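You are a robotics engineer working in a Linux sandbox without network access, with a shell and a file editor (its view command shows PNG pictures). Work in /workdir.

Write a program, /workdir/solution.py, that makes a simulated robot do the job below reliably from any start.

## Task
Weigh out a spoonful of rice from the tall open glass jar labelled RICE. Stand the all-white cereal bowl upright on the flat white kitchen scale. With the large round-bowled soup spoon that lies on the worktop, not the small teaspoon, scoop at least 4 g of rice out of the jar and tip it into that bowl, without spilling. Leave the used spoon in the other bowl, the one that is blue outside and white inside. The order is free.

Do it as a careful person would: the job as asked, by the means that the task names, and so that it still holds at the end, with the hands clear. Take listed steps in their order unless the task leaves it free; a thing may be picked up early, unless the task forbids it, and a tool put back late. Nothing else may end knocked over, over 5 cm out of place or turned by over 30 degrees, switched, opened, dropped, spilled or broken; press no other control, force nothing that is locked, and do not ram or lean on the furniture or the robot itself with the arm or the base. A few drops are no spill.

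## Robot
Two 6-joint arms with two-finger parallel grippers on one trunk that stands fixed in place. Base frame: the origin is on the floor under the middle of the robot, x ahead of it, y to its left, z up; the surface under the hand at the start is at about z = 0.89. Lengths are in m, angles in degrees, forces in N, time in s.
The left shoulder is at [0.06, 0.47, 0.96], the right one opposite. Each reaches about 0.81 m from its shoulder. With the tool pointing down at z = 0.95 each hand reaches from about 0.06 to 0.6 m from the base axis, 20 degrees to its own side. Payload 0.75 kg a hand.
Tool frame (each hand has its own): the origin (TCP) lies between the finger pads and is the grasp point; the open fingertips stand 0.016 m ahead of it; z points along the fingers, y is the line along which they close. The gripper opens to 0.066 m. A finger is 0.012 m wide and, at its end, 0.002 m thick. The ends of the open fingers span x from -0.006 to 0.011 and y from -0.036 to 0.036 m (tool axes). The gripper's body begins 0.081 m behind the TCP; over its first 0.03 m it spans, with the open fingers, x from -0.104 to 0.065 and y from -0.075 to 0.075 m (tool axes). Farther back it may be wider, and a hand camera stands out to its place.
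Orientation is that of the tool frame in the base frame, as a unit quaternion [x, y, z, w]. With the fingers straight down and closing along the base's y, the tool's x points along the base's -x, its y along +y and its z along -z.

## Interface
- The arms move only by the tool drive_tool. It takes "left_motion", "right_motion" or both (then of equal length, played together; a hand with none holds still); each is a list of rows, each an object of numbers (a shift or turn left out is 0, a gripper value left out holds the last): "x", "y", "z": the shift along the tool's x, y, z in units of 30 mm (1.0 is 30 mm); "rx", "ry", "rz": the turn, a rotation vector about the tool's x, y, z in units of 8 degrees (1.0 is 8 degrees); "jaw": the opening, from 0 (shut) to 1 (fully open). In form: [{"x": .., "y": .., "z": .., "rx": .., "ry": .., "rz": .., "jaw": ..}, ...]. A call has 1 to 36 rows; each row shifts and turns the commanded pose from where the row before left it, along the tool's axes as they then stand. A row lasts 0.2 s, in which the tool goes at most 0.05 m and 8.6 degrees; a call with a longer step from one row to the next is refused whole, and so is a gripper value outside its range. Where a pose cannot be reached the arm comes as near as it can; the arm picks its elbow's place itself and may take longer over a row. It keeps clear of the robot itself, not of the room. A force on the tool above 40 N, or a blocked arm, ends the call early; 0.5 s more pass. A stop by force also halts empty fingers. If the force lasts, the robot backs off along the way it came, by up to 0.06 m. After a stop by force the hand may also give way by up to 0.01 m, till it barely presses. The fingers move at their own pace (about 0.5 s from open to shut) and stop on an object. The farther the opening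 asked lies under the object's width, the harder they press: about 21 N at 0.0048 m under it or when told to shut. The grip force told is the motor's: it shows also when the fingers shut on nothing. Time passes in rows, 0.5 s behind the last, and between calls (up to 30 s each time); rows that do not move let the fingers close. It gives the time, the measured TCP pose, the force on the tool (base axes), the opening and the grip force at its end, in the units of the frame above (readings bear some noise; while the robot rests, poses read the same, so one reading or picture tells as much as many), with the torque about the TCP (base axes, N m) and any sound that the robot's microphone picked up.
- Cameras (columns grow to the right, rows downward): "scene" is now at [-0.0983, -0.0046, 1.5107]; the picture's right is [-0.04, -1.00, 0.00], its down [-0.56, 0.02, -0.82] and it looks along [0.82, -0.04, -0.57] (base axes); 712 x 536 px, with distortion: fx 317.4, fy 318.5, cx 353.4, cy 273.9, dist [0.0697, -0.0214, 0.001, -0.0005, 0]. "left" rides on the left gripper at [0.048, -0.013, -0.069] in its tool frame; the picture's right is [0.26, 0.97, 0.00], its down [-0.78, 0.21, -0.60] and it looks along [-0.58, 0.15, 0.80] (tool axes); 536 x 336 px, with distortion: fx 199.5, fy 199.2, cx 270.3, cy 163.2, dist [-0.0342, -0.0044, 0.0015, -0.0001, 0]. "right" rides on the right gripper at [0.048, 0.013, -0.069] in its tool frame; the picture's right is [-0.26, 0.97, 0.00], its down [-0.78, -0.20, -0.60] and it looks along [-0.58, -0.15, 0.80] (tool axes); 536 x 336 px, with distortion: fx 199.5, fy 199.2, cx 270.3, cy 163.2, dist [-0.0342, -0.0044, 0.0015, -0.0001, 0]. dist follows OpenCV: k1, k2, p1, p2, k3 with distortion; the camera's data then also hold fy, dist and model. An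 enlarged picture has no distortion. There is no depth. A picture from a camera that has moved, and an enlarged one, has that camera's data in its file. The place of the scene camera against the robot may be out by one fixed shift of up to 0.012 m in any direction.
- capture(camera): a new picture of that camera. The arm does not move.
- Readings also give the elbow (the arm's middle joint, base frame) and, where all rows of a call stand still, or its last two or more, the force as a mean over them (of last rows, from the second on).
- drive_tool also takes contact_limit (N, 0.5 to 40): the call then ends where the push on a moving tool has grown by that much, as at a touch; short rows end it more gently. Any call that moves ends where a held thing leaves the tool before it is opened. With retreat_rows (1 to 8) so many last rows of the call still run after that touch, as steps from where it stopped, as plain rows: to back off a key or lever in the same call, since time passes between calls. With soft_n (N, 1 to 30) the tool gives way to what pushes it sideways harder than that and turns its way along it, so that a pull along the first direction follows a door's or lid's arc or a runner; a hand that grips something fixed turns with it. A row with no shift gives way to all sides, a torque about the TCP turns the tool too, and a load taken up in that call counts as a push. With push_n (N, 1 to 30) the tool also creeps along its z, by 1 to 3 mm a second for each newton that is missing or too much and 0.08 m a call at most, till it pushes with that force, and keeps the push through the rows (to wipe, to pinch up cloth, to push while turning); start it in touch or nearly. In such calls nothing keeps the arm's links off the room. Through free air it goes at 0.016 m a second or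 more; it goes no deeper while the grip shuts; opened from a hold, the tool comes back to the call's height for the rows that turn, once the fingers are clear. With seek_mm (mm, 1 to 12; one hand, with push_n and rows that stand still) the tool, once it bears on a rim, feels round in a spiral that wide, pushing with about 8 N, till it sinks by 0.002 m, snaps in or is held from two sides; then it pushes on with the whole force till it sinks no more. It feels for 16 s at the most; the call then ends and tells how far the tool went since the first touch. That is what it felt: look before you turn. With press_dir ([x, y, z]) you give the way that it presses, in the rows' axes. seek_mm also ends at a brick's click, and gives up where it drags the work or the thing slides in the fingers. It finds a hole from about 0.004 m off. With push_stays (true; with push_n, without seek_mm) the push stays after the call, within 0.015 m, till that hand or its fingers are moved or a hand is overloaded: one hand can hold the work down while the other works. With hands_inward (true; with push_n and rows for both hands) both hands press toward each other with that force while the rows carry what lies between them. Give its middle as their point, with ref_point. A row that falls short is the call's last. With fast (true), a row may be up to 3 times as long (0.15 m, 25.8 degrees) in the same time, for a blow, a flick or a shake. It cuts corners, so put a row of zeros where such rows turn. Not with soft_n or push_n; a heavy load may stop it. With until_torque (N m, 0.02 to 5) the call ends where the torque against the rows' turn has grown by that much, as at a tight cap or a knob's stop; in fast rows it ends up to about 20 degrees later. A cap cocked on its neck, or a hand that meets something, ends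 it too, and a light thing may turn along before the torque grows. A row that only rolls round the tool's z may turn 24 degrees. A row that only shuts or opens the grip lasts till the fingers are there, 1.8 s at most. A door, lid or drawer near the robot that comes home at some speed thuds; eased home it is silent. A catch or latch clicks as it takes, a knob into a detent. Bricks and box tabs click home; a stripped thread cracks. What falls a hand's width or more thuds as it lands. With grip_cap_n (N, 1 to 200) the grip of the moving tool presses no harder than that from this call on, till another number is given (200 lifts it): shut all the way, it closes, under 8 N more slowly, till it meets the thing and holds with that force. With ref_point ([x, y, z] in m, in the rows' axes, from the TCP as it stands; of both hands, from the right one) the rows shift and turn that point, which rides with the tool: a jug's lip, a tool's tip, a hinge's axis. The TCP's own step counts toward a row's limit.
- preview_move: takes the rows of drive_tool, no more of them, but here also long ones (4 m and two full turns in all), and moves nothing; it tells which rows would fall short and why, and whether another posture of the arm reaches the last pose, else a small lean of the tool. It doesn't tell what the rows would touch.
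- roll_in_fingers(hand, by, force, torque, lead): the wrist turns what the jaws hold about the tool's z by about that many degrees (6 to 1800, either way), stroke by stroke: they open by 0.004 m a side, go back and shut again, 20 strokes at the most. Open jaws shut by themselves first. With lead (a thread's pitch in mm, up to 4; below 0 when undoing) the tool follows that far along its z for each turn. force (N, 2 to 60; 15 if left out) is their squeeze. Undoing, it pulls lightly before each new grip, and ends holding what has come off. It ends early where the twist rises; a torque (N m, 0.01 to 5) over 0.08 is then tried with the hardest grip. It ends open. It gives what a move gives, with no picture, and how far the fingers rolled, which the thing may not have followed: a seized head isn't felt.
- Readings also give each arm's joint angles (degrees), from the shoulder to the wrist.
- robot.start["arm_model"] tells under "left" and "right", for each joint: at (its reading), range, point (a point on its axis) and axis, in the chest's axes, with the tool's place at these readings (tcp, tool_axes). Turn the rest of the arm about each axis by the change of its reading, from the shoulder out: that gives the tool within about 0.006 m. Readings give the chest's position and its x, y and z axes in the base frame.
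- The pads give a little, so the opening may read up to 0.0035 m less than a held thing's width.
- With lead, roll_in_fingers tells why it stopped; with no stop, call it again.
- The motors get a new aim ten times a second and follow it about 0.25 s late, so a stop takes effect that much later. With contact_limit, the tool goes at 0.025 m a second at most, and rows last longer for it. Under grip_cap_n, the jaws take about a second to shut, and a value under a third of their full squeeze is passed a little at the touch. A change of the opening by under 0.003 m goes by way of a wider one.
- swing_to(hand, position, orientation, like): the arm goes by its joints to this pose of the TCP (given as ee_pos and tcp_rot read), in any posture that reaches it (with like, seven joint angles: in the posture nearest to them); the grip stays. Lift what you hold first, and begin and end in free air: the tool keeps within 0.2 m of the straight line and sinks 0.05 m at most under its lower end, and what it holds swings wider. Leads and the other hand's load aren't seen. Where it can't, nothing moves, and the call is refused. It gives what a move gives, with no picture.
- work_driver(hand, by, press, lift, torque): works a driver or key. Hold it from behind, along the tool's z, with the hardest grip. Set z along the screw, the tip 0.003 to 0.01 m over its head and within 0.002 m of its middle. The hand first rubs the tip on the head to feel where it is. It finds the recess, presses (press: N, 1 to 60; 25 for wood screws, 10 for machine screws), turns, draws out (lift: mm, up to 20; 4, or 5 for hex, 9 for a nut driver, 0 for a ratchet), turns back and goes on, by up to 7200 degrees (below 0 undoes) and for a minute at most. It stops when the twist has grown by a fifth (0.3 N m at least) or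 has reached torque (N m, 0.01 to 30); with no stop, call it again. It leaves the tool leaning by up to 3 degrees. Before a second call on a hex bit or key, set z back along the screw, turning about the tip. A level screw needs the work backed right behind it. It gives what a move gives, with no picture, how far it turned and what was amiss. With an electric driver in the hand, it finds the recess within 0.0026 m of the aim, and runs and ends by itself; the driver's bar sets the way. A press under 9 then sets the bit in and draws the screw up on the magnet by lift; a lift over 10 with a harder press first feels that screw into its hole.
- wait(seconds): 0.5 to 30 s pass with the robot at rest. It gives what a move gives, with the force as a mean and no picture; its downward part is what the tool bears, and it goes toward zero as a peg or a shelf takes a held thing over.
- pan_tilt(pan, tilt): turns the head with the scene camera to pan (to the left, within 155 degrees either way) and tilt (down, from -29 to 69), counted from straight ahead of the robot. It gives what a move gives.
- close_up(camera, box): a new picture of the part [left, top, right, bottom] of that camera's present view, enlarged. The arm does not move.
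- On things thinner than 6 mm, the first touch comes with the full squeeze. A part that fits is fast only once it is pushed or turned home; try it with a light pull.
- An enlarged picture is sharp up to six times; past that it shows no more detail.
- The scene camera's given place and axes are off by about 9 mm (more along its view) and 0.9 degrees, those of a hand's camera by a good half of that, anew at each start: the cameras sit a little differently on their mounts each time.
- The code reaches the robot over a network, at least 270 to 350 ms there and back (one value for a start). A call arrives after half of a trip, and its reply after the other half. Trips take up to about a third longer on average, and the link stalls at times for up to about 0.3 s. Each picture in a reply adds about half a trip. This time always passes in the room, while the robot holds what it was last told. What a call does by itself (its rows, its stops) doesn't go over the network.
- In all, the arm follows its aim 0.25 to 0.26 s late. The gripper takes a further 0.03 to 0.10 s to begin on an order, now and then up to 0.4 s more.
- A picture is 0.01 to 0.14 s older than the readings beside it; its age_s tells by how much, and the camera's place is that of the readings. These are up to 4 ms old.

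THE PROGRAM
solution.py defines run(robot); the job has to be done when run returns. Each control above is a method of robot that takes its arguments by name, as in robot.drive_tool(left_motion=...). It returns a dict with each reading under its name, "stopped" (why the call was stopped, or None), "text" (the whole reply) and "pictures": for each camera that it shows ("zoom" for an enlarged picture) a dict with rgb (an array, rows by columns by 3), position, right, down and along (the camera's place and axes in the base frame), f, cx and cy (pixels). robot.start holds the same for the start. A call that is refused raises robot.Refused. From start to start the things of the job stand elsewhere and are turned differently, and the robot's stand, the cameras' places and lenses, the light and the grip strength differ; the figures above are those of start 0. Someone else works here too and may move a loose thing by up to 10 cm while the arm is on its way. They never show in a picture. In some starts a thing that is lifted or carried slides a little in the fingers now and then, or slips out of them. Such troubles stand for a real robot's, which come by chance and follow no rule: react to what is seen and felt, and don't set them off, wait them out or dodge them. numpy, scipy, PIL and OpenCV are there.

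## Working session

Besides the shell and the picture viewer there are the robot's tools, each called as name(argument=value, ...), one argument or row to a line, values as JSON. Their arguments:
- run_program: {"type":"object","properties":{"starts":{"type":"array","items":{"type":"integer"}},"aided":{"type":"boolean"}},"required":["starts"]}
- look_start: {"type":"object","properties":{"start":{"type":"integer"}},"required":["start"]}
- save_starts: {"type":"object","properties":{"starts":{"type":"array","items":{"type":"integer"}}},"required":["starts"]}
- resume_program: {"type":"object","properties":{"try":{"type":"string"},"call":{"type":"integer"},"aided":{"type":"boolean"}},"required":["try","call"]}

Start 0 reads:
t: 0.0
left_ee_pos: [0.3006, 0.4705, 1.1579]
left_tcp_rot: [0.0, 1.0, -0.001, -0.002]
left_ft_force: [0.1, 0.8, 0.7]
left_ft_torque: [0.02, 0.03, 0.0]
left_finger_gap: 0.066
left_finger_force: 0.0
left_joint angles: [-0.2, -19.2, 0.0, 90.8, 0.1, 108.8, -0.2]
left_elbow: [0.0198, 0.4723, 1.2631]
right_ee_pos: [0.306, -0.179, 1.1544]
right_tcp_rot: [0.0, 1.0, -0.004, -0.004]
right_ft_force: [-0.8, -0.6, -0.2]
right_ft_torque: [0.09, -0.03, 0.01]
right_finger_gap: 0.0662
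right_finger_force: 0.0
right_joint angles: [49.8, 8.4, 0.0, 60.9, 0.0, 111.4, 49.7]
right_elbow: [0.1251, -0.3907, 1.2469]
chest position: [-0.0002, 0.0, 0.9598]
chest axes: [[1.0, -0.0002, 0.0], [0.0002, 1.0, 0.0], [0.0, 0.0, 1.0]]
head pan, tilt: [-2.4, 34.4]
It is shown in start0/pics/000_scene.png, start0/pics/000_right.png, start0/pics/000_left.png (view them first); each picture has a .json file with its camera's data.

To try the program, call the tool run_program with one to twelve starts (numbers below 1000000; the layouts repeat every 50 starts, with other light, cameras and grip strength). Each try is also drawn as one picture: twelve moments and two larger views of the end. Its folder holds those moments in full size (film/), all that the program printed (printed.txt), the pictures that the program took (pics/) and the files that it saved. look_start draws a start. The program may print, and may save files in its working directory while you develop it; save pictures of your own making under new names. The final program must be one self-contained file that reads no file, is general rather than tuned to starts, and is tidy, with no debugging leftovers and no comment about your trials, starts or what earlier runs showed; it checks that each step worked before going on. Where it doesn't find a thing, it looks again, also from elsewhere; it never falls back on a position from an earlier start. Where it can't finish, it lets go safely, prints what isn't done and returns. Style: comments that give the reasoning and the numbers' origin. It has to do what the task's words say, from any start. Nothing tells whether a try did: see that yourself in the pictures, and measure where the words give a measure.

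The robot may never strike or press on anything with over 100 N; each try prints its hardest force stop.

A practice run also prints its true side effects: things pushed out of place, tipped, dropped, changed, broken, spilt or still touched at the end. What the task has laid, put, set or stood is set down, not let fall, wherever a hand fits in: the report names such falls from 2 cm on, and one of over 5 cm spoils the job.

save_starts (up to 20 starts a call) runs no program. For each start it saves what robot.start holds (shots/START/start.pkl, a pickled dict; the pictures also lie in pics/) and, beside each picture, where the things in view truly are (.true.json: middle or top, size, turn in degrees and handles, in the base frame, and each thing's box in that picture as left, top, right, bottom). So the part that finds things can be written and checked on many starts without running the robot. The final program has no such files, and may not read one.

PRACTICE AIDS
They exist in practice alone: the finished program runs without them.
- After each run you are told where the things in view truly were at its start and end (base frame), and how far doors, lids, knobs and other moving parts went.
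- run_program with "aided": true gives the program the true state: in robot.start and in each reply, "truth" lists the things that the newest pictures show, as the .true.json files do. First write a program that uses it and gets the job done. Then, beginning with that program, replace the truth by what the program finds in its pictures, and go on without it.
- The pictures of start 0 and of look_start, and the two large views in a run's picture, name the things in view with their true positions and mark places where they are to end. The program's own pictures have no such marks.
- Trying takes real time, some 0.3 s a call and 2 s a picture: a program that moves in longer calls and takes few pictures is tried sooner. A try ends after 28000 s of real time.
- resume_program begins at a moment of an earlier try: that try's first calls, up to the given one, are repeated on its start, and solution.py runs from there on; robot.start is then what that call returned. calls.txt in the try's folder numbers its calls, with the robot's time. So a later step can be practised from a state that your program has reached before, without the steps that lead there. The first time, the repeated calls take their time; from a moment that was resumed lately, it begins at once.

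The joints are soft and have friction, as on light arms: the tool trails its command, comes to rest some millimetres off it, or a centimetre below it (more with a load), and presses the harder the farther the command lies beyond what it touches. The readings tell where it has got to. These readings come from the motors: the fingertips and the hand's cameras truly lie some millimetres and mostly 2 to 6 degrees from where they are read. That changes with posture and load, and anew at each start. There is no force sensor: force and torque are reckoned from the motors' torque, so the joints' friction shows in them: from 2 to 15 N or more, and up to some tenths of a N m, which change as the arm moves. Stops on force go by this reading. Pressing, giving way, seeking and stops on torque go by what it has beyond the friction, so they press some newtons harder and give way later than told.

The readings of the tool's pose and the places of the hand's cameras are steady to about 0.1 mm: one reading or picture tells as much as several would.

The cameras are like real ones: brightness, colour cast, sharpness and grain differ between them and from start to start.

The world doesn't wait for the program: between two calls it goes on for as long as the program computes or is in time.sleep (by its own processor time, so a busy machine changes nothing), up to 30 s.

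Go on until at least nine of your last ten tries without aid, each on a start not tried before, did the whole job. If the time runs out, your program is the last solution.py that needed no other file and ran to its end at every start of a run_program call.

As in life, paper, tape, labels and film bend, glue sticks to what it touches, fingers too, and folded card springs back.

```bash
cd /workdir; ls -laR . | head -50; cat start0/pics/*.json; nproc; free -g; python3 -c "import cv2, numpy, scipy; print(cv2.__version__, numpy.__version__, scipy.__version__)"; pip list 2>/dev/null
```

```text
.:
total 16
drwxr-xr-x  4 agent agent 4096 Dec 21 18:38 .
drwxr-xr-x 22 root  root  4096 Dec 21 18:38 ..
drwxr-xr-x  2 agent agent 4096 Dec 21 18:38 pics
drwxr-xr-x  3 agent agent 4096 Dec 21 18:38 start0

./pics:
total 8
drwxr-xr-x 2 agent agent 4096 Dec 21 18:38 .
drwxr-xr-x 4 agent agent 4096 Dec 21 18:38 ..

./start0:
total 12
drwxr-xr-x 3 agent agent 4096 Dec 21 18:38 .
drwxr-xr-x 4 agent agent 4096 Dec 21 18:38 ..
drwxr-xr-x 2 agent agent 4096 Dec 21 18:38 pics

./start0/pics:
total 960
drwxr-xr-x 2 agent agent   4096 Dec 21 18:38 .
drwxr-xr-x 3 agent agent   4096 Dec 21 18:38 ..
-rw-r--r-- 1 agent agent    275 Jan  1  1970 000_left.json
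-rw-r--r-- 1 agent agent 224438 Jan  1  1970 000_left.png
-rw-r--r-- 1 agent agent    281 Jan  1  1970 000_right.json
-rw-r--r-- 1 agent agent 231651 Jan  1  1970 000_right.png
-rw-r--r-- 1 agent agent    278 Jan  1  1970 000_scene.json
-rw-r--r-- 1 agent agent 503202 Jan  1  1970 000_scene.png
{"position": [0.254, 0.4585, 1.2273], "right": [-0.255, 0.9669, -0.0015], "down": [0.78, 0.2066, 0.5907], "along": [0.5714, 0.1494, -0.8069], "f": 199.5, "cx": 270.3, "cy": 163.2, "fy": 199.2, "dist": [-0.0342, -0.0044, 0.0015, -0.0001, 0], "model": "radial", "age_s": 0.121}{"position": [0.2606, -0.1666, 1.2245], "right": [0.2561, 0.9665, -0.0124], "down": [0.7803, -0.1992, 0.5928], "along": [0.5706, -0.1615, -0.8053], "f": 199.5, "cx": 270.3, "cy": 163.2, "fy": 199.2, "dist": [-0.0342, -0.0044, 0.0015, -0.0001, 0], "model": "radial", "age_s": 0.101}{"position": [-0.0983, -0.0046, 1.5107], "right": [-0.0426, -0.9991, 0.0], "down": [-0.5647, 0.0241, -0.825], "along": [0.8242, -0.0352, -0.5652], "f": 317.4, "cx": 353.4, "cy": 273.9, "fy": 318.5, "dist": [0.0697, -0.0214, 0.001, -0.0005, 0], "model": "radial", "age_s": 0.099}2
               total        used        free      shared  buff/cache   available
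Mem:               3           0           3           0           0           3
Swap:              0           0           0
4.12.0 2.3.5 1.16.1
```

View /workdir/start0/pics/000_scene.png

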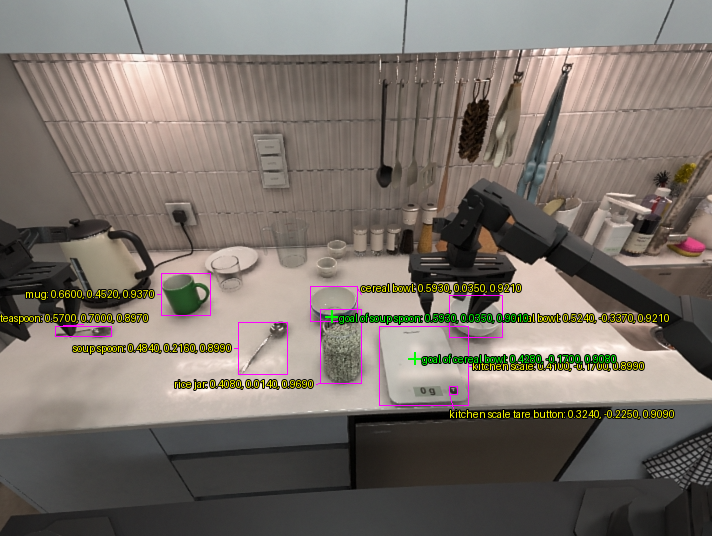

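View /workdir/start0/pics/000_right.png

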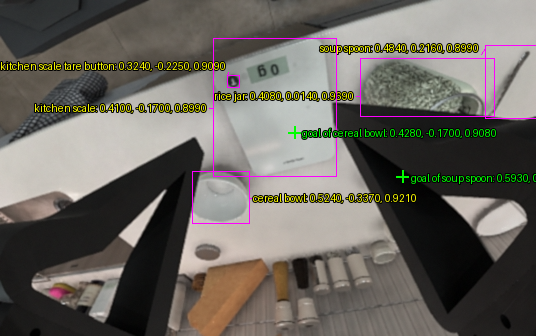

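View /workdir/start0/pics/000_left.png

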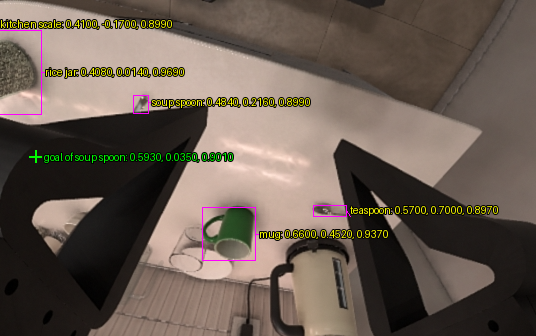

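save_starts(
  starts=[0,1,2,3,4,5,6,7,8,9,10,11,12,13,14,15,16,17,18,19],
)

```text
shots/0: start.pkl, pics/000_scene.true.json, pics/000_right.true.json, pics/000_left.true.json
shots/1: start.pkl, pics/000_scene.true.json, pics/000_right.true.json, pics/000_left.true.json
shots/2: start.pkl, pics/000_scene.true.json, pics/000_right.true.json, pics/000_left.true.json
shots/3: start.pkl, pics/000_scene.true.json, pics/000_right.true.json, pics/000_left.true.json
shots/4: start.pkl, pics/000_scene.true.json, pics/000_right.true.json, pics/000_left.true.json
shots/5: start.pkl, pics/000_scene.true.json, pics/000_right.true.json, pics/000_left.true.json
shots/6: start.pkl, pics/000_scene.true.json, pics/000_right.true.json, pics/000_left.true.json
shots/7: start.pkl, pics/000_scene.true.json, pics/000_right.true.json, pics/000_left.true.json
shots/8: start.pkl, pics/000_scene.true.json, pics/000_right.true.json, pics/000_left.true.json
shots/9: start.pkl, pics/000_scene.true.json, pics/000_right.true.json, pics/000_left.true.json
shots/10: start.pkl, pics/000_scene.true.json, pics/000_right.true.json, pics/000_left.true.json
shots/11: start.pkl, pics/000_scene.true.json, pics/000_right.true.json, pics/000_left.true.json
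shots/12: start.pkl, pics/000_scene.true.json, pics/000_right.true.json, pics/000_left.true.json
shots/13: start.pkl, pics/000_scene.true.json, pics/000_right.true.json, pics/000_left.true.json
shots/14: start.pkl, pics/000_scene.true.json, pics/000_right.true.json, pics/000_left.true.json
shots/15: start.pkl, pics/000_scene.true.json, pics/000_right.true.json, pics/000_left.true.json
shots/16: start.pkl, pics/000_scene.true.json, pics/000_right.true.json, pics/000_left.true.json
shots/17: start.pkl, pics/000_scene.true.json, pics/000_right.true.json, pics/000_left.true.json
shots/18: start.pkl, pics/000_scene.true.json, pics/000_right.true.json, pics/000_left.true.json
shots/19: start.pkl, pics/000_scene.true.json, pics/000_right.true.json, pics/000_left.true.json
```

```bash
cd /workdir; ls -R shots/0; cat shots/0/pics/000_scene.true.json; echo; python3 -c "
import pickle,pprint
s=pickle.load(open('shots/0/start.pkl','rb'))
for k,v in s.items():
    if k=='pictures':
        for c,p in v.items():
            print(c,{a:(b if a!='rgb' else b.shape) for a,b in p.items()})
    else:
        print(k); pprint.pprint(v,width=200)
"
```

```text
shots/0:
pics
start.pkl

shots/0/pics:
000_left.json
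000_left.png
000_left.true.json
000_right.json
000_right.png
000_right.true.json
000_scene.json
000_scene.png
000_scene.true.json
{"time_s": 0.0, "things": [{"name": "cereal bowl", "centre": [0.524, -0.337, 0.921], "size": [0.13, 0.128, 0.062], "yaw": 4.0, "tilt": 0, "foot_top_z": [0.89, 0.952], "box": [449, 295, 502, 337]}, {"name": "kitchen scale pan", "top": [0.428, -0.17, 0.908], "size": [0.146, 0.14], "yaw": -90.0}, {"name": "soup spoon", "centre": [0.484, 0.216, 0.899], "size": [0.177, 0.045, 0.018], "yaw": -29.0, "tilt": 0, "foot_top_z": [0.89, 0.908], "handles": [[0.462, 0.228, 0.899]], "box": [238, 322, 287, 374]}, {"name": "rice jar", "centre": [0.408, 0.014, 0.969], "size": [0.09, 0.09, 0.158], "yaw": 141.0, "tilt": 0, "foot_top_z": [0.89, 1.048], "box": [320, 309, 361, 383]}, {"name": "cereal bowl", "centre": [0.593, 0.035, 0.921], "size": [0.13, 0.128, 0.062], "yaw": 71.0, "tilt": 0, "foot_top_z": [0.89, 0.952], "box": [310, 286, 357, 321]}, {"name": "kitchen scale tare button", "centre": [0.324, -0.225, 0.909], "handles": [[0.324, -0.225, 0.911]], "moves": "slides", "axis": [0.0, 0.0, -1.0], "now": -0.0, "shut_open": [0.0, 0.002], "box": [449, 386, 457, 394]}, {"name": "kitchen scale", "centre": [0.41, -0.17, 0.899], "size": [0.17, 0.22, 0.018], "yaw": -90.0, "tilt": 0, "foot_top_z": [0.89, 0.908], "box": [379, 326, 468, 405]}, {"name": "mug", "centre": [0.66, 0.452, 0.937], "size": [0.116, 0.078, 0.095], "yaw": -90.0, "tilt": 0, "foot_top_z": [0.89, 0.985], "handles": [[0.66, 0.398, 0.945]], "box": [161, 273, 210, 315]}, {"name": "teaspoon", "centre": [0.57, 0.7, 0.897], "size": [0.14, 0.029, 0.014], "yaw": -90.0, "tilt": 0, "foot_top_z": [0.89, 0.904], "handles": [[0.57, 0.719, 0.897]], "box": [55, 326, 111, 336]}]}
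stopped
None
text
('t: 0.0\n'
 'left_ee_pos: [0.3006, 0.4705, 1.1579]\n'
 'left_tcp_rot: [0.0, 1.0, -0.001, -0.002]\n'
 'left_ft_force: [0.1, 0.8, 0.7]\n'
 'left_ft_torque: [0.02, 0.03, 0.0]\n'
 'left_finger_gap: 0.066\n'
 'left_finger_force: 0.0\n'
 'left_joint angles: [-0.2, -19.2, 0.0, 90.8, 0.1, 108.8, -0.2]\n'
 'left_elbow: [0.0198, 0.4723, 1.2631]\n'
 'right_ee_pos: [0.306, -0.179, 1.1544]\n'
 'right_tcp_rot: [0.0, 1.0, -0.004, -0.004]\n'
 'right_ft_force: [-0.8, -0.6, -0.2]\n'
 'right_ft_torque: [0.09, -0.03, 0.01]\n'
 'right_finger_gap: 0.0662\n'
 'right_finger_force: 0.0\n'
 'right_joint angles: [49.8, 8.4, 0.0, 60.9, 0.0, 111.4, 49.7]\n'
 'right_elbow: [0.1251, -0.3907, 1.2469]\n'
 'chest position: [-0.0002, 0.0, 0.9598]\n'
 'chest axes: [[1.0, -0.0002, 0.0], [0.0002, 1.0, 0.0], [0.0, 0.0, 1.0]]\n'
 'head pan, tilt: [-2.4, 34.4]')
t
0.0
left_ee_pos
[0.3006, 0.4705, 1.1579]
left_tcp_rot
[0.0, 1.0, -0.001, -0.002]
left_ft_force
[0.1, 0.8, 0.7]
left_ft_torque
[0.02, 0.03, 0.0]
left_finger_gap
0.066
left_finger_force
0.0
left_joint angles
[-0.2, -19.2, 0.0, 90.8, 0.1, 108.8, -0.2]
left_elbow
[0.0198, 0.4723, 1.2631]
right_ee_pos
[0.306, -0.179, 1.1544]
right_tcp_rot
[0.0, 1.0, -0.004, -0.004]
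right_ft_force
[-0.8, -0.6, -0.2]
right_ft_torque
[0.09, -0.03, 0.01]
right_finger_gap
0.0662
right_finger_force
0.0
right_joint angles
[49.8, 8.4, 0.0, 60.9, 0.0, 111.4, 49.7]
right_elbow
[0.1251, -0.3907, 1.2469]
chest position
[-0.0002, 0.0, 0.9598]
chest axes
[[1.0, -0.0002, 0.0], [0.0002, 1.0, 0.0], [0.0, 0.0, 1.0]]
head pan, tilt
[-2.4, 34.4]
scene {'position': array([-0.0983, -0.0046,  1.5107]), 'right': array([-0.0426, -0.9991,  0.    ]), 'down': array([-0.5647,  0.0241, -0.825 ]), 'along': array([ 0.8242, -0.0352, -0.5652]), 'f': 317.4, 'cx': 353.4, 'cy': 273.9, 'fy': 318.5, 'dist': array([ 0.0697, -0.0214,  0.001 , -0.0005,  0.    ]), 'model': 'radial', 'age_s': 0.099, 'rgb': (536, 712, 3)}
right {'position': array([ 0.2606, -0.1666,  1.2245]), 'right': array([ 0.2561,  0.9665, -0.0124]), 'down': array([ 0.7803, -0.1992,  0.5928]), 'along': array([ 0.5706, -0.1615, -0.8053]), 'f': 199.5, 'cx': 270.3, 'cy': 163.2, 'fy': 199.2, 'dist': array([-0.0342, -0.0044,  0.0015, -0.0001,  0.    ]), 'model': 'radial', 'age_s': 0.101, 'rgb': (336, 536, 3)}
left {'position': array([0.254 , 0.4585, 1.2273]), 'right': array([-0.255 ,  0.9669, -0.0015]), 'down': array([0.78  , 0.2066, 0.5907]), 'along': array([ 0.5714,  0.1494, -0.8069]), 'f': 199.5, 'cx': 270.3, 'cy': 163.2, 'fy': 199.2, 'dist': array([-0.0342, -0.0044,  0.0015, -0.0001,  0.    ]), 'model': 'radial', 'age_s': 0.121, 'rgb': (336, 536, 3)}
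arm_model
{'left': {'at': [-0.19, -19.25, 0.0, 90.8, 0.13, 108.83, -0.21],
          'axis': [[0.0, 0.0, -1.0], [-0.0033, 1.0, 0.0], [0.0, 0.0, 0.0], [-0.0033, 1.0, 0.0], [-0.9486, -0.0031, -0.3164], [-0.0025, 1.0, -0.0021], [0.0067, 0.0022, 1.0]],
          'point': [[0.06, 0.47, -0.048], [0.06, 0.47, 0.0], [0.06, 0.47, 0.0], [0.0173, 0.4699, 0.3029], [0.207, 0.4705, 0.3661], [0.3019, 0.4708, 0.3978], [0.3012, 0.4706, 0.293]],
          'range': [[-175.0, 175.0], [-104.0, 70.0], [0.0, 0.0], [2.0, 178.0], [-175.0, 175.0], [-105.0, 126.0], [-175.0, 175.0]],
          'slides': [False, False, False, False, False, False, False],
          'tcp': [0.3006, 0.4704, 0.198],
          'tool_axes': [[-1.0, 0.0003, 0.0059], [0.0003, 1.0, -0.0022], [-0.0059, -0.0022, -1.0]]},
 'right': {'at': [49.79, 8.43, 0.0, 60.87, -0.01, 111.41, 49.7],
           'axis': [[0.0, 0.0, 1.0], [-0.7637, 0.6456, 0.0], [0.0, 0.0, 0.0], [-0.7637, 0.6456, 0.0], [0.6039, 0.7144, 0.3534], [-0.7637, 0.6456, -0.0001], [-0.0079, -0.0096, -0.9999]],
           'point': [[0.06, -0.47, -0.0481], [0.06, -0.47, 0.0], [0.06, -0.47, 0.0], [0.1264, -0.3914, 0.288], [0.2472, -0.2485, 0.3587], [0.3076, -0.1771, 0.3941], [0.3068, -0.1781, 0.2893]],
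           'range': [[-175.0, 175.0], [-104.0, 70.0], [0.0, 0.0], [2.0, 178.0], [-175.0, 175.0], [-105.0, 126.0], [-175.0, 175.0]],
           'slides': [False, False, False, False, False, False, False],
           'tcp': [0.3061, -0.179, 0.1943],
           'tool_axes': [[-1.0, -0.0006, 0.0071], [-0.0007, 1.0, -0.0096], [-0.0071, -0.0096, -0.9999]]}}
```

save_starts(
  starts=[20,21,22,23,24,25,26,27,28,29,30,31,32,33,34,35,36,37,38,39],
)

```text
shots/20: start.pkl, pics/000_scene.true.json, pics/000_right.true.json, pics/000_left.true.json
shots/21: start.pkl, pics/000_scene.true.json, pics/000_right.true.json, pics/000_left.true.json
shots/22: start.pkl, pics/000_scene.true.json, pics/000_right.true.json, pics/000_left.true.json
shots/23: start.pkl, pics/000_scene.true.json, pics/000_right.true.json, pics/000_left.true.json
shots/24: start.pkl, pics/000_scene.true.json, pics/000_right.true.json, pics/000_left.true.json
shots/25: start.pkl, pics/000_scene.true.json, pics/000_right.true.json, pics/000_left.true.json
shots/26: start.pkl, pics/000_scene.true.json, pics/000_right.true.json, pics/000_left.true.json
shots/27: start.pkl, pics/000_scene.true.json, pics/000_right.true.json, pics/000_left.true.json
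shots/28: start.pkl, pics/000_scene.true.json, pics/000_right.true.json, pics/000_left.true.json
shots/29: start.pkl, pics/000_scene.true.json, pics/000_right.true.json, pics/000_left.true.json
shots/30: start.pkl, pics/000_scene.true.json, pics/000_right.true.json, pics/000_left.true.json
shots/31: start.pkl, pics/000_scene.true.json, pics/000_right.true.json, pics/000_left.true.json
shots/32: start.pkl, pics/000_scene.true.json, pics/000_right.true.json, pics/000_left.true.json
shots/33: start.pkl, pics/000_scene.true.json, pics/000_right.true.json, pics/000_left.true.json
shots/34: start.pkl, pics/000_scene.true.json, pics/000_right.true.json, pics/000_left.true.json
shots/35: start.pkl, pics/000_scene.true.json, pics/000_right.true.json, pics/000_left.true.json
shots/36: start.pkl, pics/000_scene.true.json, pics/000_right.true.json, pics/000_left.true.json
shots/37: start.pkl, pics/000_scene.true.json, pics/000_right.true.json, pics/000_left.true.json
shots/38: start.pkl, pics/000_scene.true.json, pics/000_right.true.json, pics/000_left.true.json
shots/39: start.pkl, pics/000_scene.true.json, pics/000_right.true.json, pics/000_left.true.json
```

```bash
cd /workdir; mkdir -p dev out; cat > dev/mont.py <<'EOF'
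import cv2, numpy as np, sys
def mont(ims, cols, scale=1.0):
    ims=[cv2.resize(i,None,fx=scale,fy=scale,interpolation=cv2.INTER_AREA if scale<1 else cv2.INTER_CUBIC) for i in ims]
    h=max(i.shape[0] for i in ims); w=max(i.shape[1] for i in ims)
    rows=(len(ims)+cols-1)//cols
    out=np.zeros((rows*h,cols*w,3),np.uint8)
    for k,i in enumerate(ims):
        r,c=divmod(k,cols); out[r*h:r*h+i.shape[0],c*w:c*w+i.shape[1]]=i
    return out
EOF
python3 - <<'EOF'
import sys; sys.path.insert(0,'dev')
from mont import *
import json
for b in range(0,20,6):
    ims=[]
    for s in range(b,min(b+6,20)):
        im=cv2.imread(f'shots/{s}/pics/000_scene.png'); cv2.putText(im,str(s),(10,30),0,1,(0,255,255),2); ims.append(im)
    cv2.imwrite(f'out/m{b}.png',mont(ims,2))
for s in range(20):
    t=json.load(open(f'shots/{s}/pics/000_scene.true.json'))
    print(s)
    for th in t['things']:
        print('   ',th['name'],th.get('centre',th.get('top')),th.get('size'),th.get('yaw'))
EOF
```

```text
0
    cereal bowl [0.524, -0.337, 0.921] [0.13, 0.128, 0.062] 4.0
    kitchen scale pan [0.428, -0.17, 0.908] [0.146, 0.14] -90.0
    soup spoon [0.484, 0.216, 0.899] [0.177, 0.045, 0.018] -29.0
    rice jar [0.408, 0.014, 0.969] [0.09, 0.09, 0.158] 141.0
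    cereal bowl [0.593, 0.035, 0.921] [0.13, 0.128, 0.062] 71.0
    kitchen scale tare button [0.324, -0.225, 0.909] None None
    kitchen scale [0.41, -0.17, 0.899] [0.17, 0.22, 0.018] -90.0
    mug [0.66, 0.452, 0.937] [0.116, 0.078, 0.095] -90.0
    teaspoon [0.57, 0.7, 0.897] [0.14, 0.029, 0.014] -90.0
1
    cereal bowl [0.494, -0.277, 0.921] [0.13, 0.128, 0.062] -108.0
    kitchen scale pan [0.478, -0.02, 0.908] [0.146, 0.14] -90.0
    soup spoon [0.498, 0.373, 0.899] [0.177, 0.045, 0.018] -100.0
    rice jar [0.442, 0.142, 0.969] [0.09, 0.09, 0.158] -65.0
    cereal bowl [0.659, 0.248, 0.921] [0.13, 0.128, 0.062] 43.0
    kitchen scale tare button [0.374, -0.075, 0.909] None None
    kitchen scale [0.46, -0.02, 0.899] [0.17, 0.22, 0.018] -90.0
2
    cereal bowl [0.418, -0.259, 0.921] [0.13, 0.128, 0.062] -76.0
    kitchen scale pan [0.378, -0.02, 0.908] [0.146, 0.14] -90.0
    soup spoon [0.381, 0.382, 0.899] [0.177, 0.045, 0.018] -114.0
    rice jar [0.29, 0.188, 0.969] [0.09, 0.09, 0.158] 70.0
    cereal bowl [0.536, 0.251, 0.921] [0.13, 0.128, 0.062] -3.0
    kitchen scale tare button [0.274, -0.075, 0.909] None None
    kitchen scale [0.36, -0.02, 0.899] [0.17, 0.22, 0.018] -90.0
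3
    cereal bowl [0.562, -0.28, 0.921] [0.13, 0.128, 0.062] -65.0
    kitchen scale pan [0.428, -0.02, 0.908] [0.146, 0.14] -90.0
    soup spoon [0.48, 0.35, 0.899] [0.177, 0.045, 0.018] -90.0
    rice jar [0.369, 0.2, 0.969] [0.09, 0.09, 0.158] -160.0
    cereal bowl [0.611, 0.247, 0.921] [0.13, 0.128, 0.062] -156.0
    kitchen scale tare button [0.324, -0.075, 0.909] None None
    kitchen scale [0.41, -0.02, 0.899] [0.17, 0.22, 0.018] -90.0
4
    cereal bowl [0.529, -0.287, 0.921] [0.13, 0.128, 0.062] 93.0
    kitchen scale pan [0.428, -0.02, 0.908] [0.146, 0.14] -90.0
    soup spoon [0.48, 0.35, 0.899] [0.177, 0.045, 0.018] -90.0
    rice jar [0.346, 0.192, 0.969] [0.09, 0.09, 0.158] 175.0
    cereal bowl [0.603, 0.221, 0.921] [0.13, 0.128, 0.062] 86.0
    kitchen scale tare button [0.324, -0.075, 0.909] None None
    kitchen scale [0.41, -0.02, 0.899] [0.17, 0.22, 0.018] -90.0
5
    cereal bowl [0.533, -0.367, 0.921] [0.13, 0.128, 0.062] -118.0
    kitchen scale pan [0.428, -0.07, 0.908] [0.146, 0.14] -90.0
    soup spoon [0.493, 0.301, 0.899] [0.177, 0.045, 0.018] -22.0
    rice jar [0.352, 0.153, 0.969] [0.09, 0.09, 0.158] -107.0
    cereal bowl [0.56, 0.17, 0.921] [0.13, 0.128, 0.062] -90.0
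    kitchen scale tare button [0.324, -0.125, 0.909] None None
    kitchen scale [0.41, -0.07, 0.899] [0.17, 0.22, 0.018] -90.0
6
    cereal bowl [0.547, -0.277, 0.921] [0.13, 0.128, 0.062] 166.0
    kitchen scale pan [0.378, -0.02, 0.908] [0.146, 0.14] -90.0
    soup spoon [0.395, 0.34, 0.899] [0.177, 0.045, 0.018] -82.0
    rice jar [0.356, 0.167, 0.969] [0.09, 0.09, 0.158] 111.0
    cereal bowl [0.577, 0.23, 0.921] [0.13, 0.128, 0.062] -21.0
    kitchen scale [0.36, -0.02, 0.899] [0.17, 0.22, 0.018] -90.0
    kitchen scale tare button [0.274, -0.075, 0.909] None None
7
    cereal bowl [0.535, -0.266, 0.921] [0.13, 0.128, 0.062] 17.0
    kitchen scale pan [0.378, 0.03, 0.908] [0.146, 0.14] -90.0
    soup spoon [0.475, 0.386, 0.899] [0.177, 0.045, 0.018] -95.0
    rice jar [0.348, 0.26, 0.969] [0.09, 0.09, 0.158] 122.0
    cereal bowl [0.606, 0.282, 0.921] [0.13, 0.128, 0.062] 4.0
    kitchen scale [0.36, 0.03, 0.899] [0.17, 0.22, 0.018] -90.0
    kitchen scale tare button [0.274, -0.025, 0.909] None None
    over-door hook [0.277, -0.728, 0.826] [0.016, 0.053, 0.073] -90.0
    tea towel loop [0.272, -0.728, 0.797] [0.018, 0.006, 0.023] -90.0
8
    cereal bowl [0.495, -0.266, 0.921] [0.13, 0.128, 0.062] -58.0
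    kitchen scale pan [0.428, -0.02, 0.908] [0.146, 0.14] -90.0
    soup spoon [0.417, 0.354, 0.899] [0.177, 0.045, 0.018] -62.0
    rice jar [0.341, 0.123, 0.969] [0.09, 0.09, 0.158] -89.0
    cereal bowl [0.56, 0.22, 0.921] [0.13, 0.128, 0.062] -90.0
    kitchen scale tare button [0.324, -0.075, 0.909] None None
    kitchen scale [0.41, -0.02, 0.899] [0.17, 0.22, 0.018] -90.0
9
    cereal bowl [0.452, -0.336, 0.921] [0.13, 0.128, 0.062] 155.0
    kitchen scale pan [0.378, -0.02, 0.908] [0.146, 0.14] -90.0
    soup spoon [0.42, 0.372, 0.899] [0.177, 0.045, 0.018] -37.0
    rice jar [0.428, 0.148, 0.969] [0.09, 0.09, 0.158] 41.0
    cereal bowl [0.601, 0.196, 0.921] [0.13, 0.128, 0.062] -174.0
    kitchen scale tare button [0.274, -0.075, 0.909] None None
    kitchen scale [0.36, -0.02, 0.899] [0.17, 0.22, 0.018] -90.0
10
    cereal bowl [0.517, -0.272, 0.921] [0.13, 0.128, 0.062] 78.0
    kitchen scale pan [0.428, 0.03, 0.908] [0.146, 0.14] -90.0
    soup spoon [0.515, 0.401, 0.899] [0.177, 0.045, 0.018] 176.0
    rice jar [0.394, 0.181, 0.969] [0.09, 0.09, 0.158] -85.0
    cereal bowl [0.612, 0.24, 0.921] [0.13, 0.128, 0.062] -87.0
    kitchen scale tare button [0.324, -0.025, 0.909] None None
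    kitchen scale [0.41, 0.03, 0.899] [0.17, 0.22, 0.018] -90.0
11
    cereal bowl [0.407, -0.348, 0.921] [0.13, 0.128, 0.062] -169.0
    kitchen scale pan [0.378, -0.07, 0.908] [0.146, 0.14] -90.0
    soup spoon [0.43, 0.3, 0.899] [0.177, 0.045, 0.018] -90.0
    rice jar [0.324, 0.088, 0.969] [0.09, 0.09, 0.158] 161.0
    cereal bowl [0.505, 0.125, 0.921] [0.13, 0.128, 0.062] -174.0
    kitchen scale tare button [0.274, -0.125, 0.909] None None
    kitchen scale [0.36, -0.07, 0.899] [0.17, 0.22, 0.018] -90.0
    mug [0.61, 0.552, 0.937] [0.116, 0.078, 0.095] -90.0
12
    cereal bowl [0.539, -0.387, 0.921] [0.13, 0.128, 0.062] -126.0
    kitchen scale pan [0.428, -0.02, 0.908] [0.146, 0.14] -90.0
    soup spoon [0.506, 0.339, 0.899] [0.177, 0.045, 0.018] 171.0
    rice jar [0.375, 0.157, 0.969] [0.09, 0.09, 0.158] -105.0
    cereal bowl [0.591, 0.22, 0.921] [0.13, 0.128, 0.062] -93.0
    kitchen scale tare button [0.324, -0.075, 0.909] None None
    kitchen scale [0.41, -0.02, 0.899] [0.17, 0.22, 0.018] -90.0
13
    cereal bowl [0.481, -0.244, 0.921] [0.13, 0.128, 0.062] -122.0
    kitchen scale pan [0.378, 0.03, 0.908] [0.146, 0.14] -90.0
    soup spoon [0.391, 0.374, 0.899] [0.177, 0.045, 0.018] 2.0
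    rice jar [0.396, 0.229, 0.969] [0.09, 0.09, 0.158] 125.0
    cereal bowl [0.588, 0.313, 0.921] [0.13, 0.128, 0.062] -161.0
    kitchen scale [0.36, 0.03, 0.899] [0.17, 0.22, 0.018] -90.0
    kitchen scale tare button [0.274, -0.025, 0.909] None None
    over-door hook [0.277, -0.728, 0.826] [0.016, 0.053, 0.073] -90.0
    tea towel loop [0.272, -0.728, 0.797] [0.018, 0.006, 0.023] -90.0
14
    cereal bowl [0.389, -0.418, 0.921] [0.13, 0.128, 0.062] 90.0
    kitchen scale pan [0.378, -0.07, 0.908] [0.146, 0.14] -90.0
    soup spoon [0.357, 0.308, 0.899] [0.177, 0.045, 0.018] -38.0
    rice jar [0.36, 0.092, 0.969] [0.09, 0.09, 0.158] 134.0
    cereal bowl [0.594, 0.187, 0.921] [0.13, 0.128, 0.062] 75.0
    kitchen scale tare button [0.274, -0.125, 0.909] None None
    kitchen scale [0.36, -0.07, 0.899] [0.17, 0.22, 0.018] -90.0
15
    cereal bowl [0.518, -0.426, 0.921] [0.13, 0.128, 0.062] -110.0
    kitchen scale pan [0.428, -0.07, 0.908] [0.146, 0.14] -90.0
    soup spoon [0.45, 0.281, 0.899] [0.177, 0.045, 0.018] -76.0
    rice jar [0.419, 0.074, 0.969] [0.09, 0.09, 0.158] -180.0
    cereal bowl [0.613, 0.159, 0.921] [0.13, 0.128, 0.062] -60.0
    kitchen scale tare button [0.324, -0.125, 0.909] None None
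    kitchen scale [0.41, -0.07, 0.899] [0.17, 0.22, 0.018] -90.0
16
    cereal bowl [0.463, -0.241, 0.921] [0.13, 0.128, 0.062] -68.0
    kitchen scale pan [0.378, -0.02, 0.908] [0.146, 0.14] -90.0
    soup spoon [0.445, 0.351, 0.899] [0.177, 0.045, 0.018] -174.0
    rice jar [0.347, 0.174, 0.969] [0.09, 0.09, 0.158] 86.0
    cereal bowl [0.574, 0.212, 0.921] [0.13, 0.128, 0.062] -115.0
    kitchen scale tare button [0.274, -0.075, 0.909] None None
    kitchen scale [0.36, -0.02, 0.899] [0.17, 0.22, 0.018] -90.0
17
    cereal bowl [0.42, -0.208, 0.921] [0.13, 0.128, 0.062] 37.0
    kitchen scale pan [0.378, -0.02, 0.908] [0.146, 0.14] -90.0
    soup spoon [0.367, 0.361, 0.899] [0.177, 0.045, 0.018] -19.0
    rice jar [0.316, 0.176, 0.969] [0.09, 0.09, 0.158] -57.0
    cereal bowl [0.575, 0.231, 0.921] [0.13, 0.128, 0.062] 107.0
    kitchen scale tare button [0.274, -0.075, 0.909] None None
    kitchen scale [0.36, -0.02, 0.899] [0.17, 0.22, 0.018] -90.0
18
    cereal bowl [0.572, -0.332, 0.921] [0.13, 0.128, 0.062] 146.0
    kitchen scale pan [0.428, 0.03, 0.908] [0.146, 0.14] -90.0
    soup spoon [0.421, 0.388, 0.899] [0.177, 0.045, 0.018] -63.0
    rice jar [0.42, 0.23, 0.969] [0.09, 0.09, 0.158] -90.0
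    cereal bowl [0.659, 0.304, 0.921] [0.13, 0.128, 0.062] -32.0
    kitchen scale tare button [0.324, -0.025, 0.909] None None
    kitchen scale [0.41, 0.03, 0.899] [0.17, 0.22, 0.018] -90.0
19
    cereal bowl [0.458, -0.325, 0.921] [0.13, 0.128, 0.062] 65.0
    kitchen scale pan [0.378, -0.02, 0.908] [0.146, 0.14] -90.0
    soup spoon [0.418, 0.372, 0.899] [0.177, 0.045, 0.018] -58.0
    rice jar [0.366, 0.156, 0.969] [0.09, 0.09, 0.158] 102.0
    cereal bowl [0.6, 0.2, 0.921] [0.13, 0.128, 0.062] 147.0
    kitchen scale tare button [0.274, -0.075, 0.909] None None
    kitchen scale [0.36, -0.02, 0.899] [0.17, 0.22, 0.018] -90.0
```

View /workdir/out/m0.png

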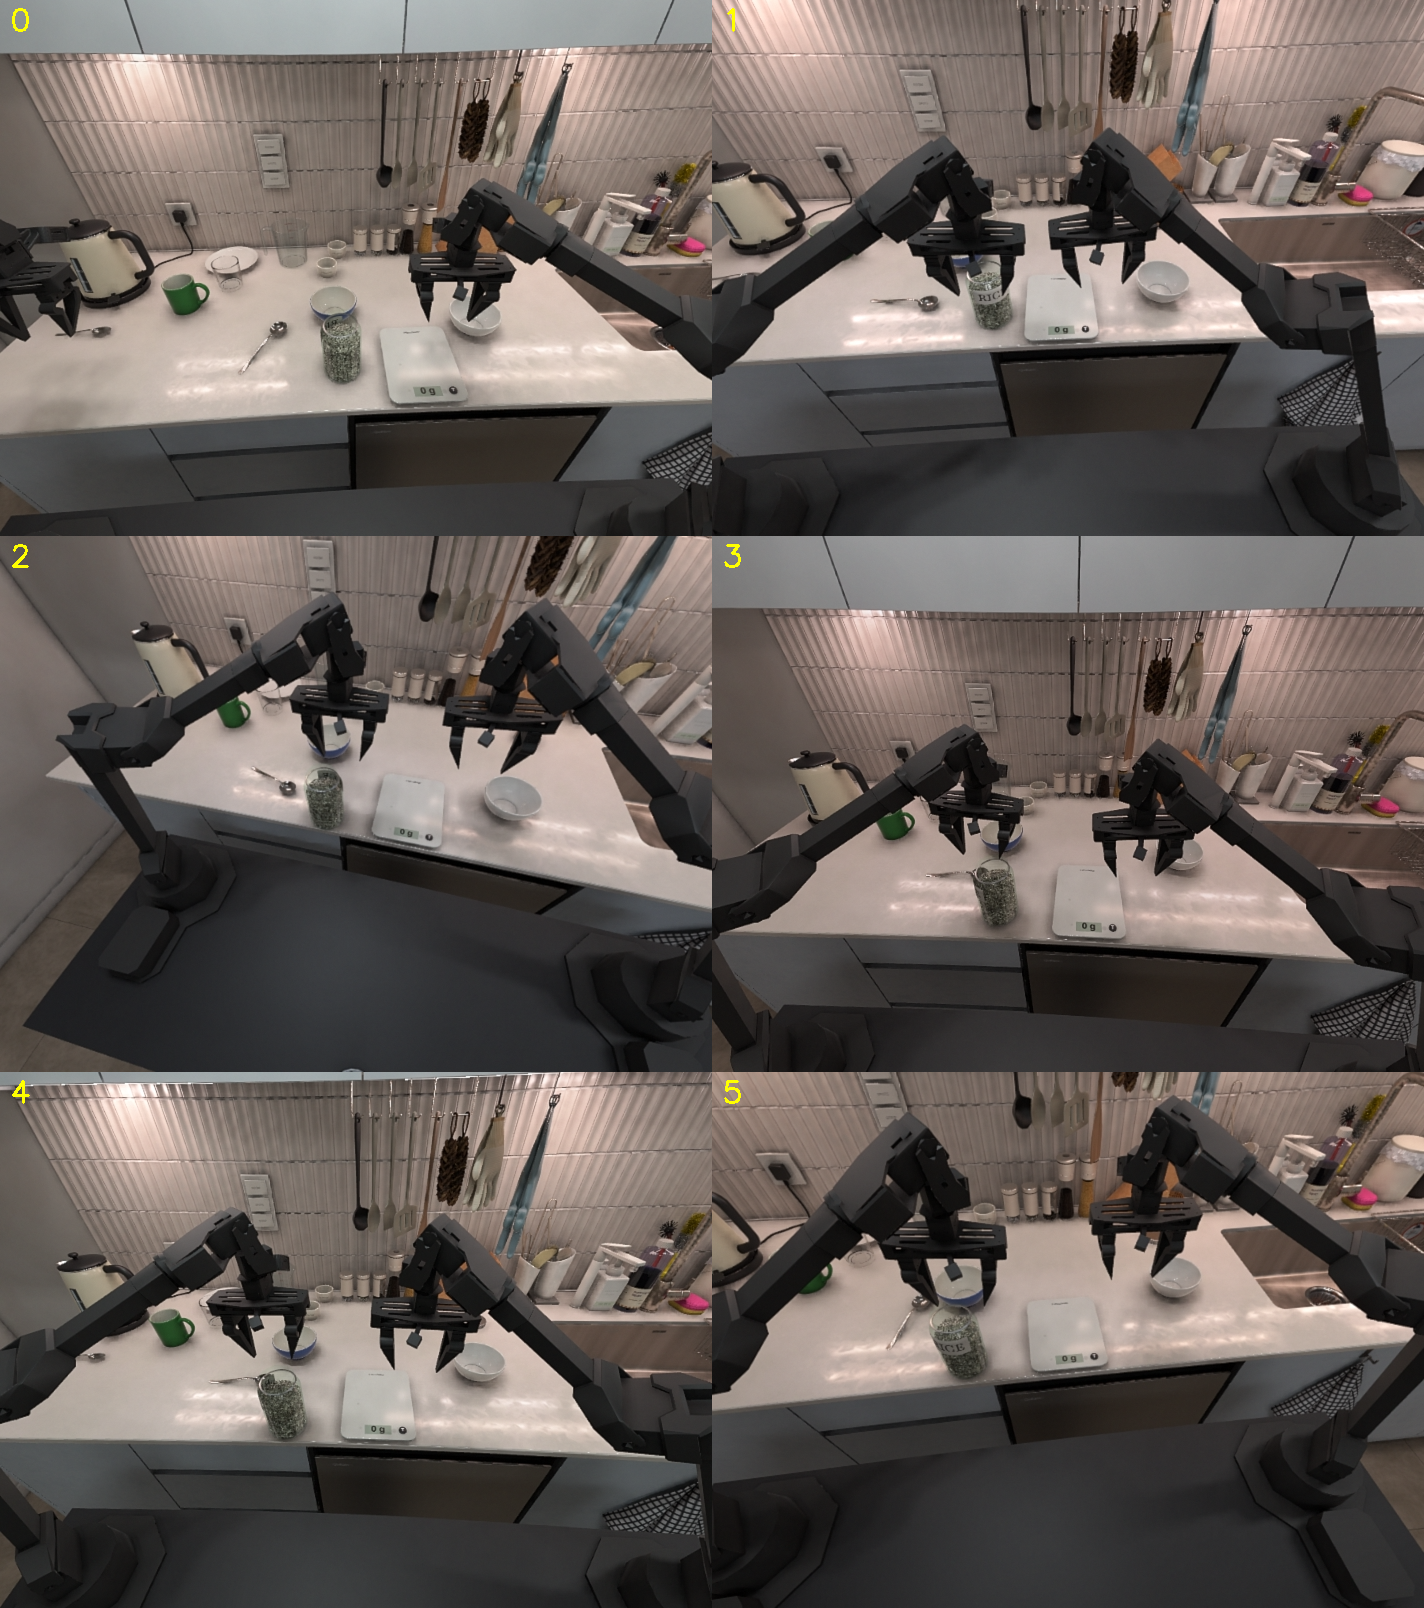

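View /workdir/out/m6.png

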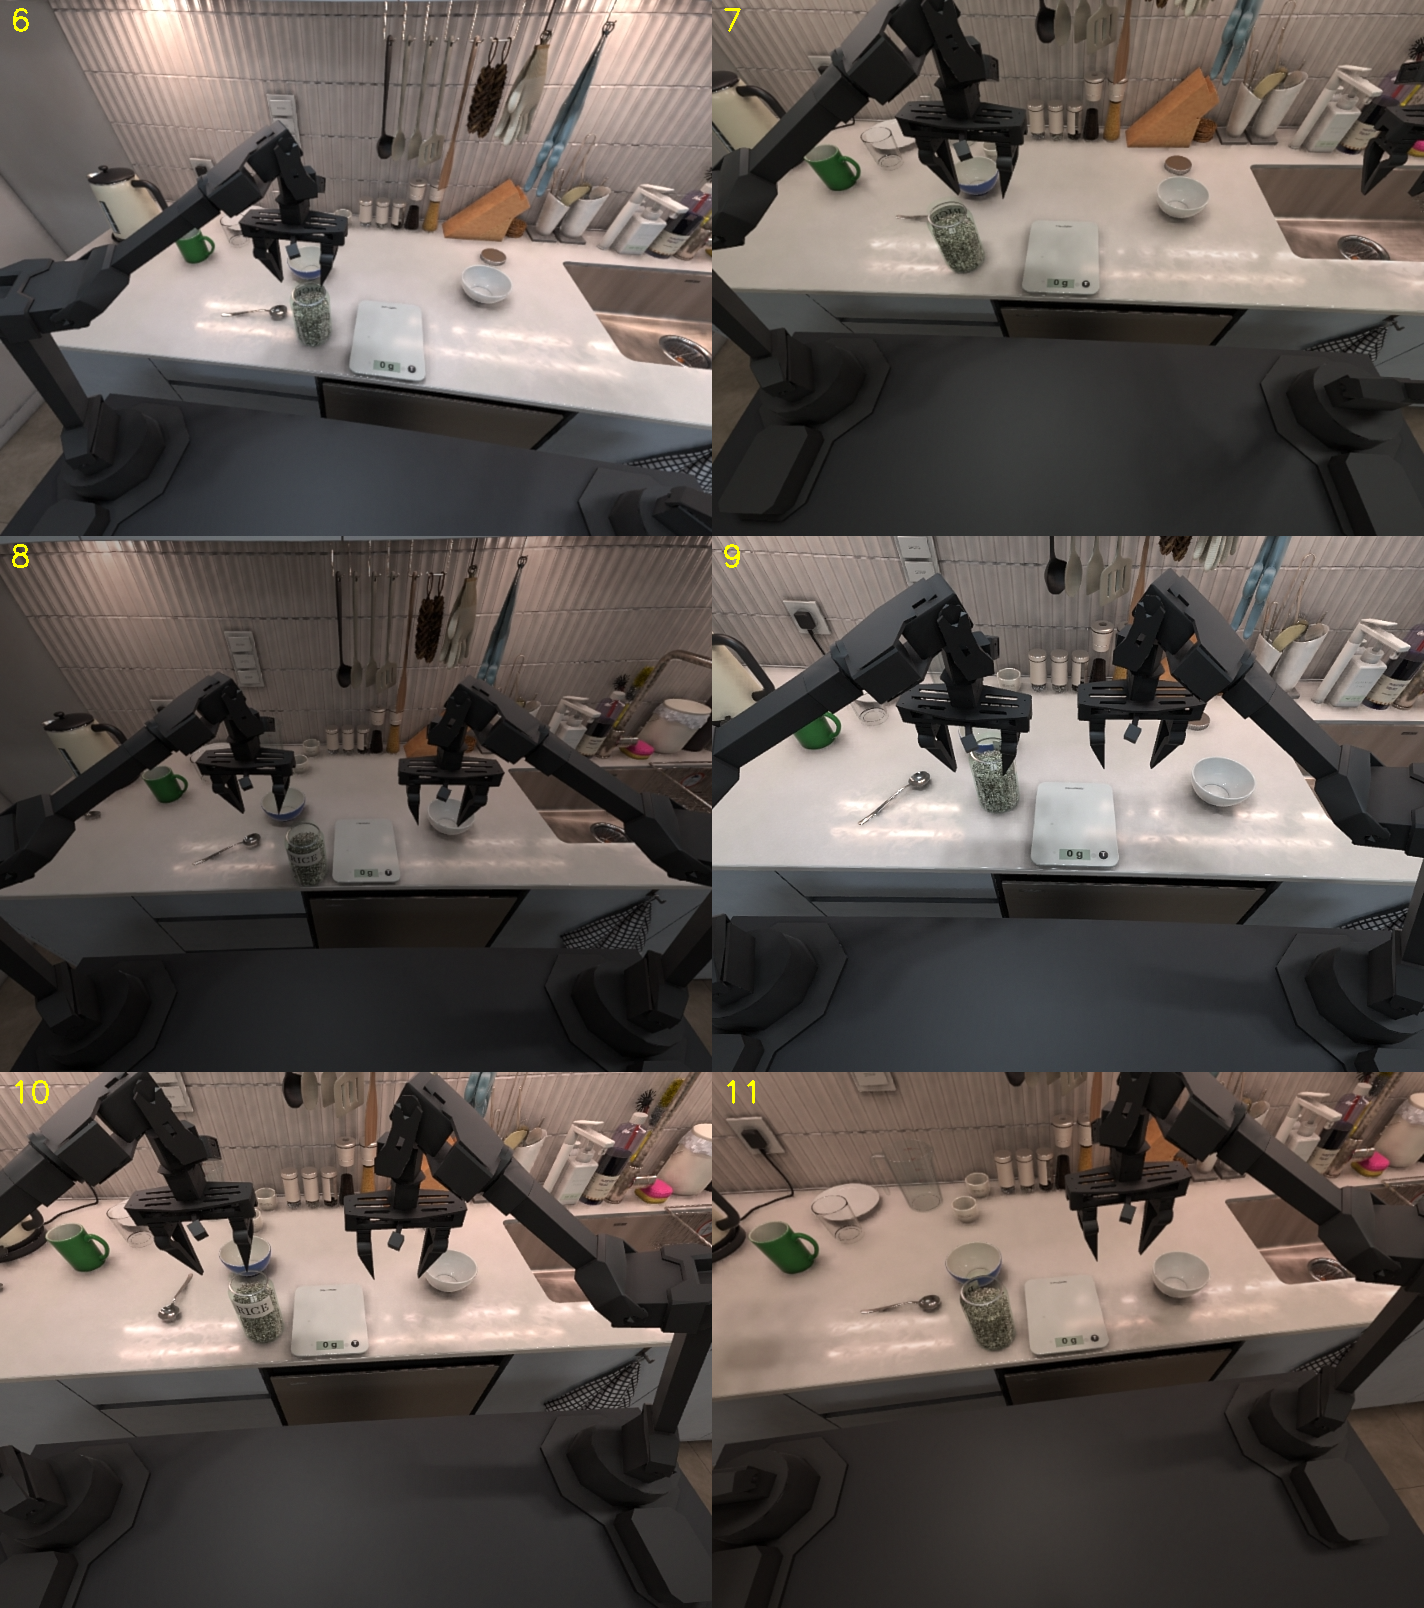

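save_starts(
  starts=[40,41,42,43,44,45,46,47,48,49],
)

```text
shots/40: start.pkl, pics/000_scene.true.json, pics/000_right.true.json, pics/000_left.true.json
shots/41: start.pkl, pics/000_scene.true.json, pics/000_right.true.json, pics/000_left.true.json
shots/42: start.pkl, pics/000_scene.true.json, pics/000_right.true.json, pics/000_left.true.json
shots/43: start.pkl, pics/000_scene.true.json, pics/000_right.true.json, pics/000_left.true.json
shots/44: start.pkl, pics/000_scene.true.json, pics/000_right.true.json, pics/000_left.true.json
shots/45: start.pkl, pics/000_scene.true.json, pics/000_right.true.json, pics/000_left.true.json
shots/46: start.pkl, pics/000_scene.true.json, pics/000_right.true.json, pics/000_left.true.json
shots/47: start.pkl, pics/000_scene.true.json, pics/000_right.true.json, pics/000_left.true.json
shots/48: start.pkl, pics/000_scene.true.json, pics/000_right.true.json, pics/000_left.true.json
shots/49: start.pkl, pics/000_scene.true.json, pics/000_right.true.json, pics/000_left.true.json
```

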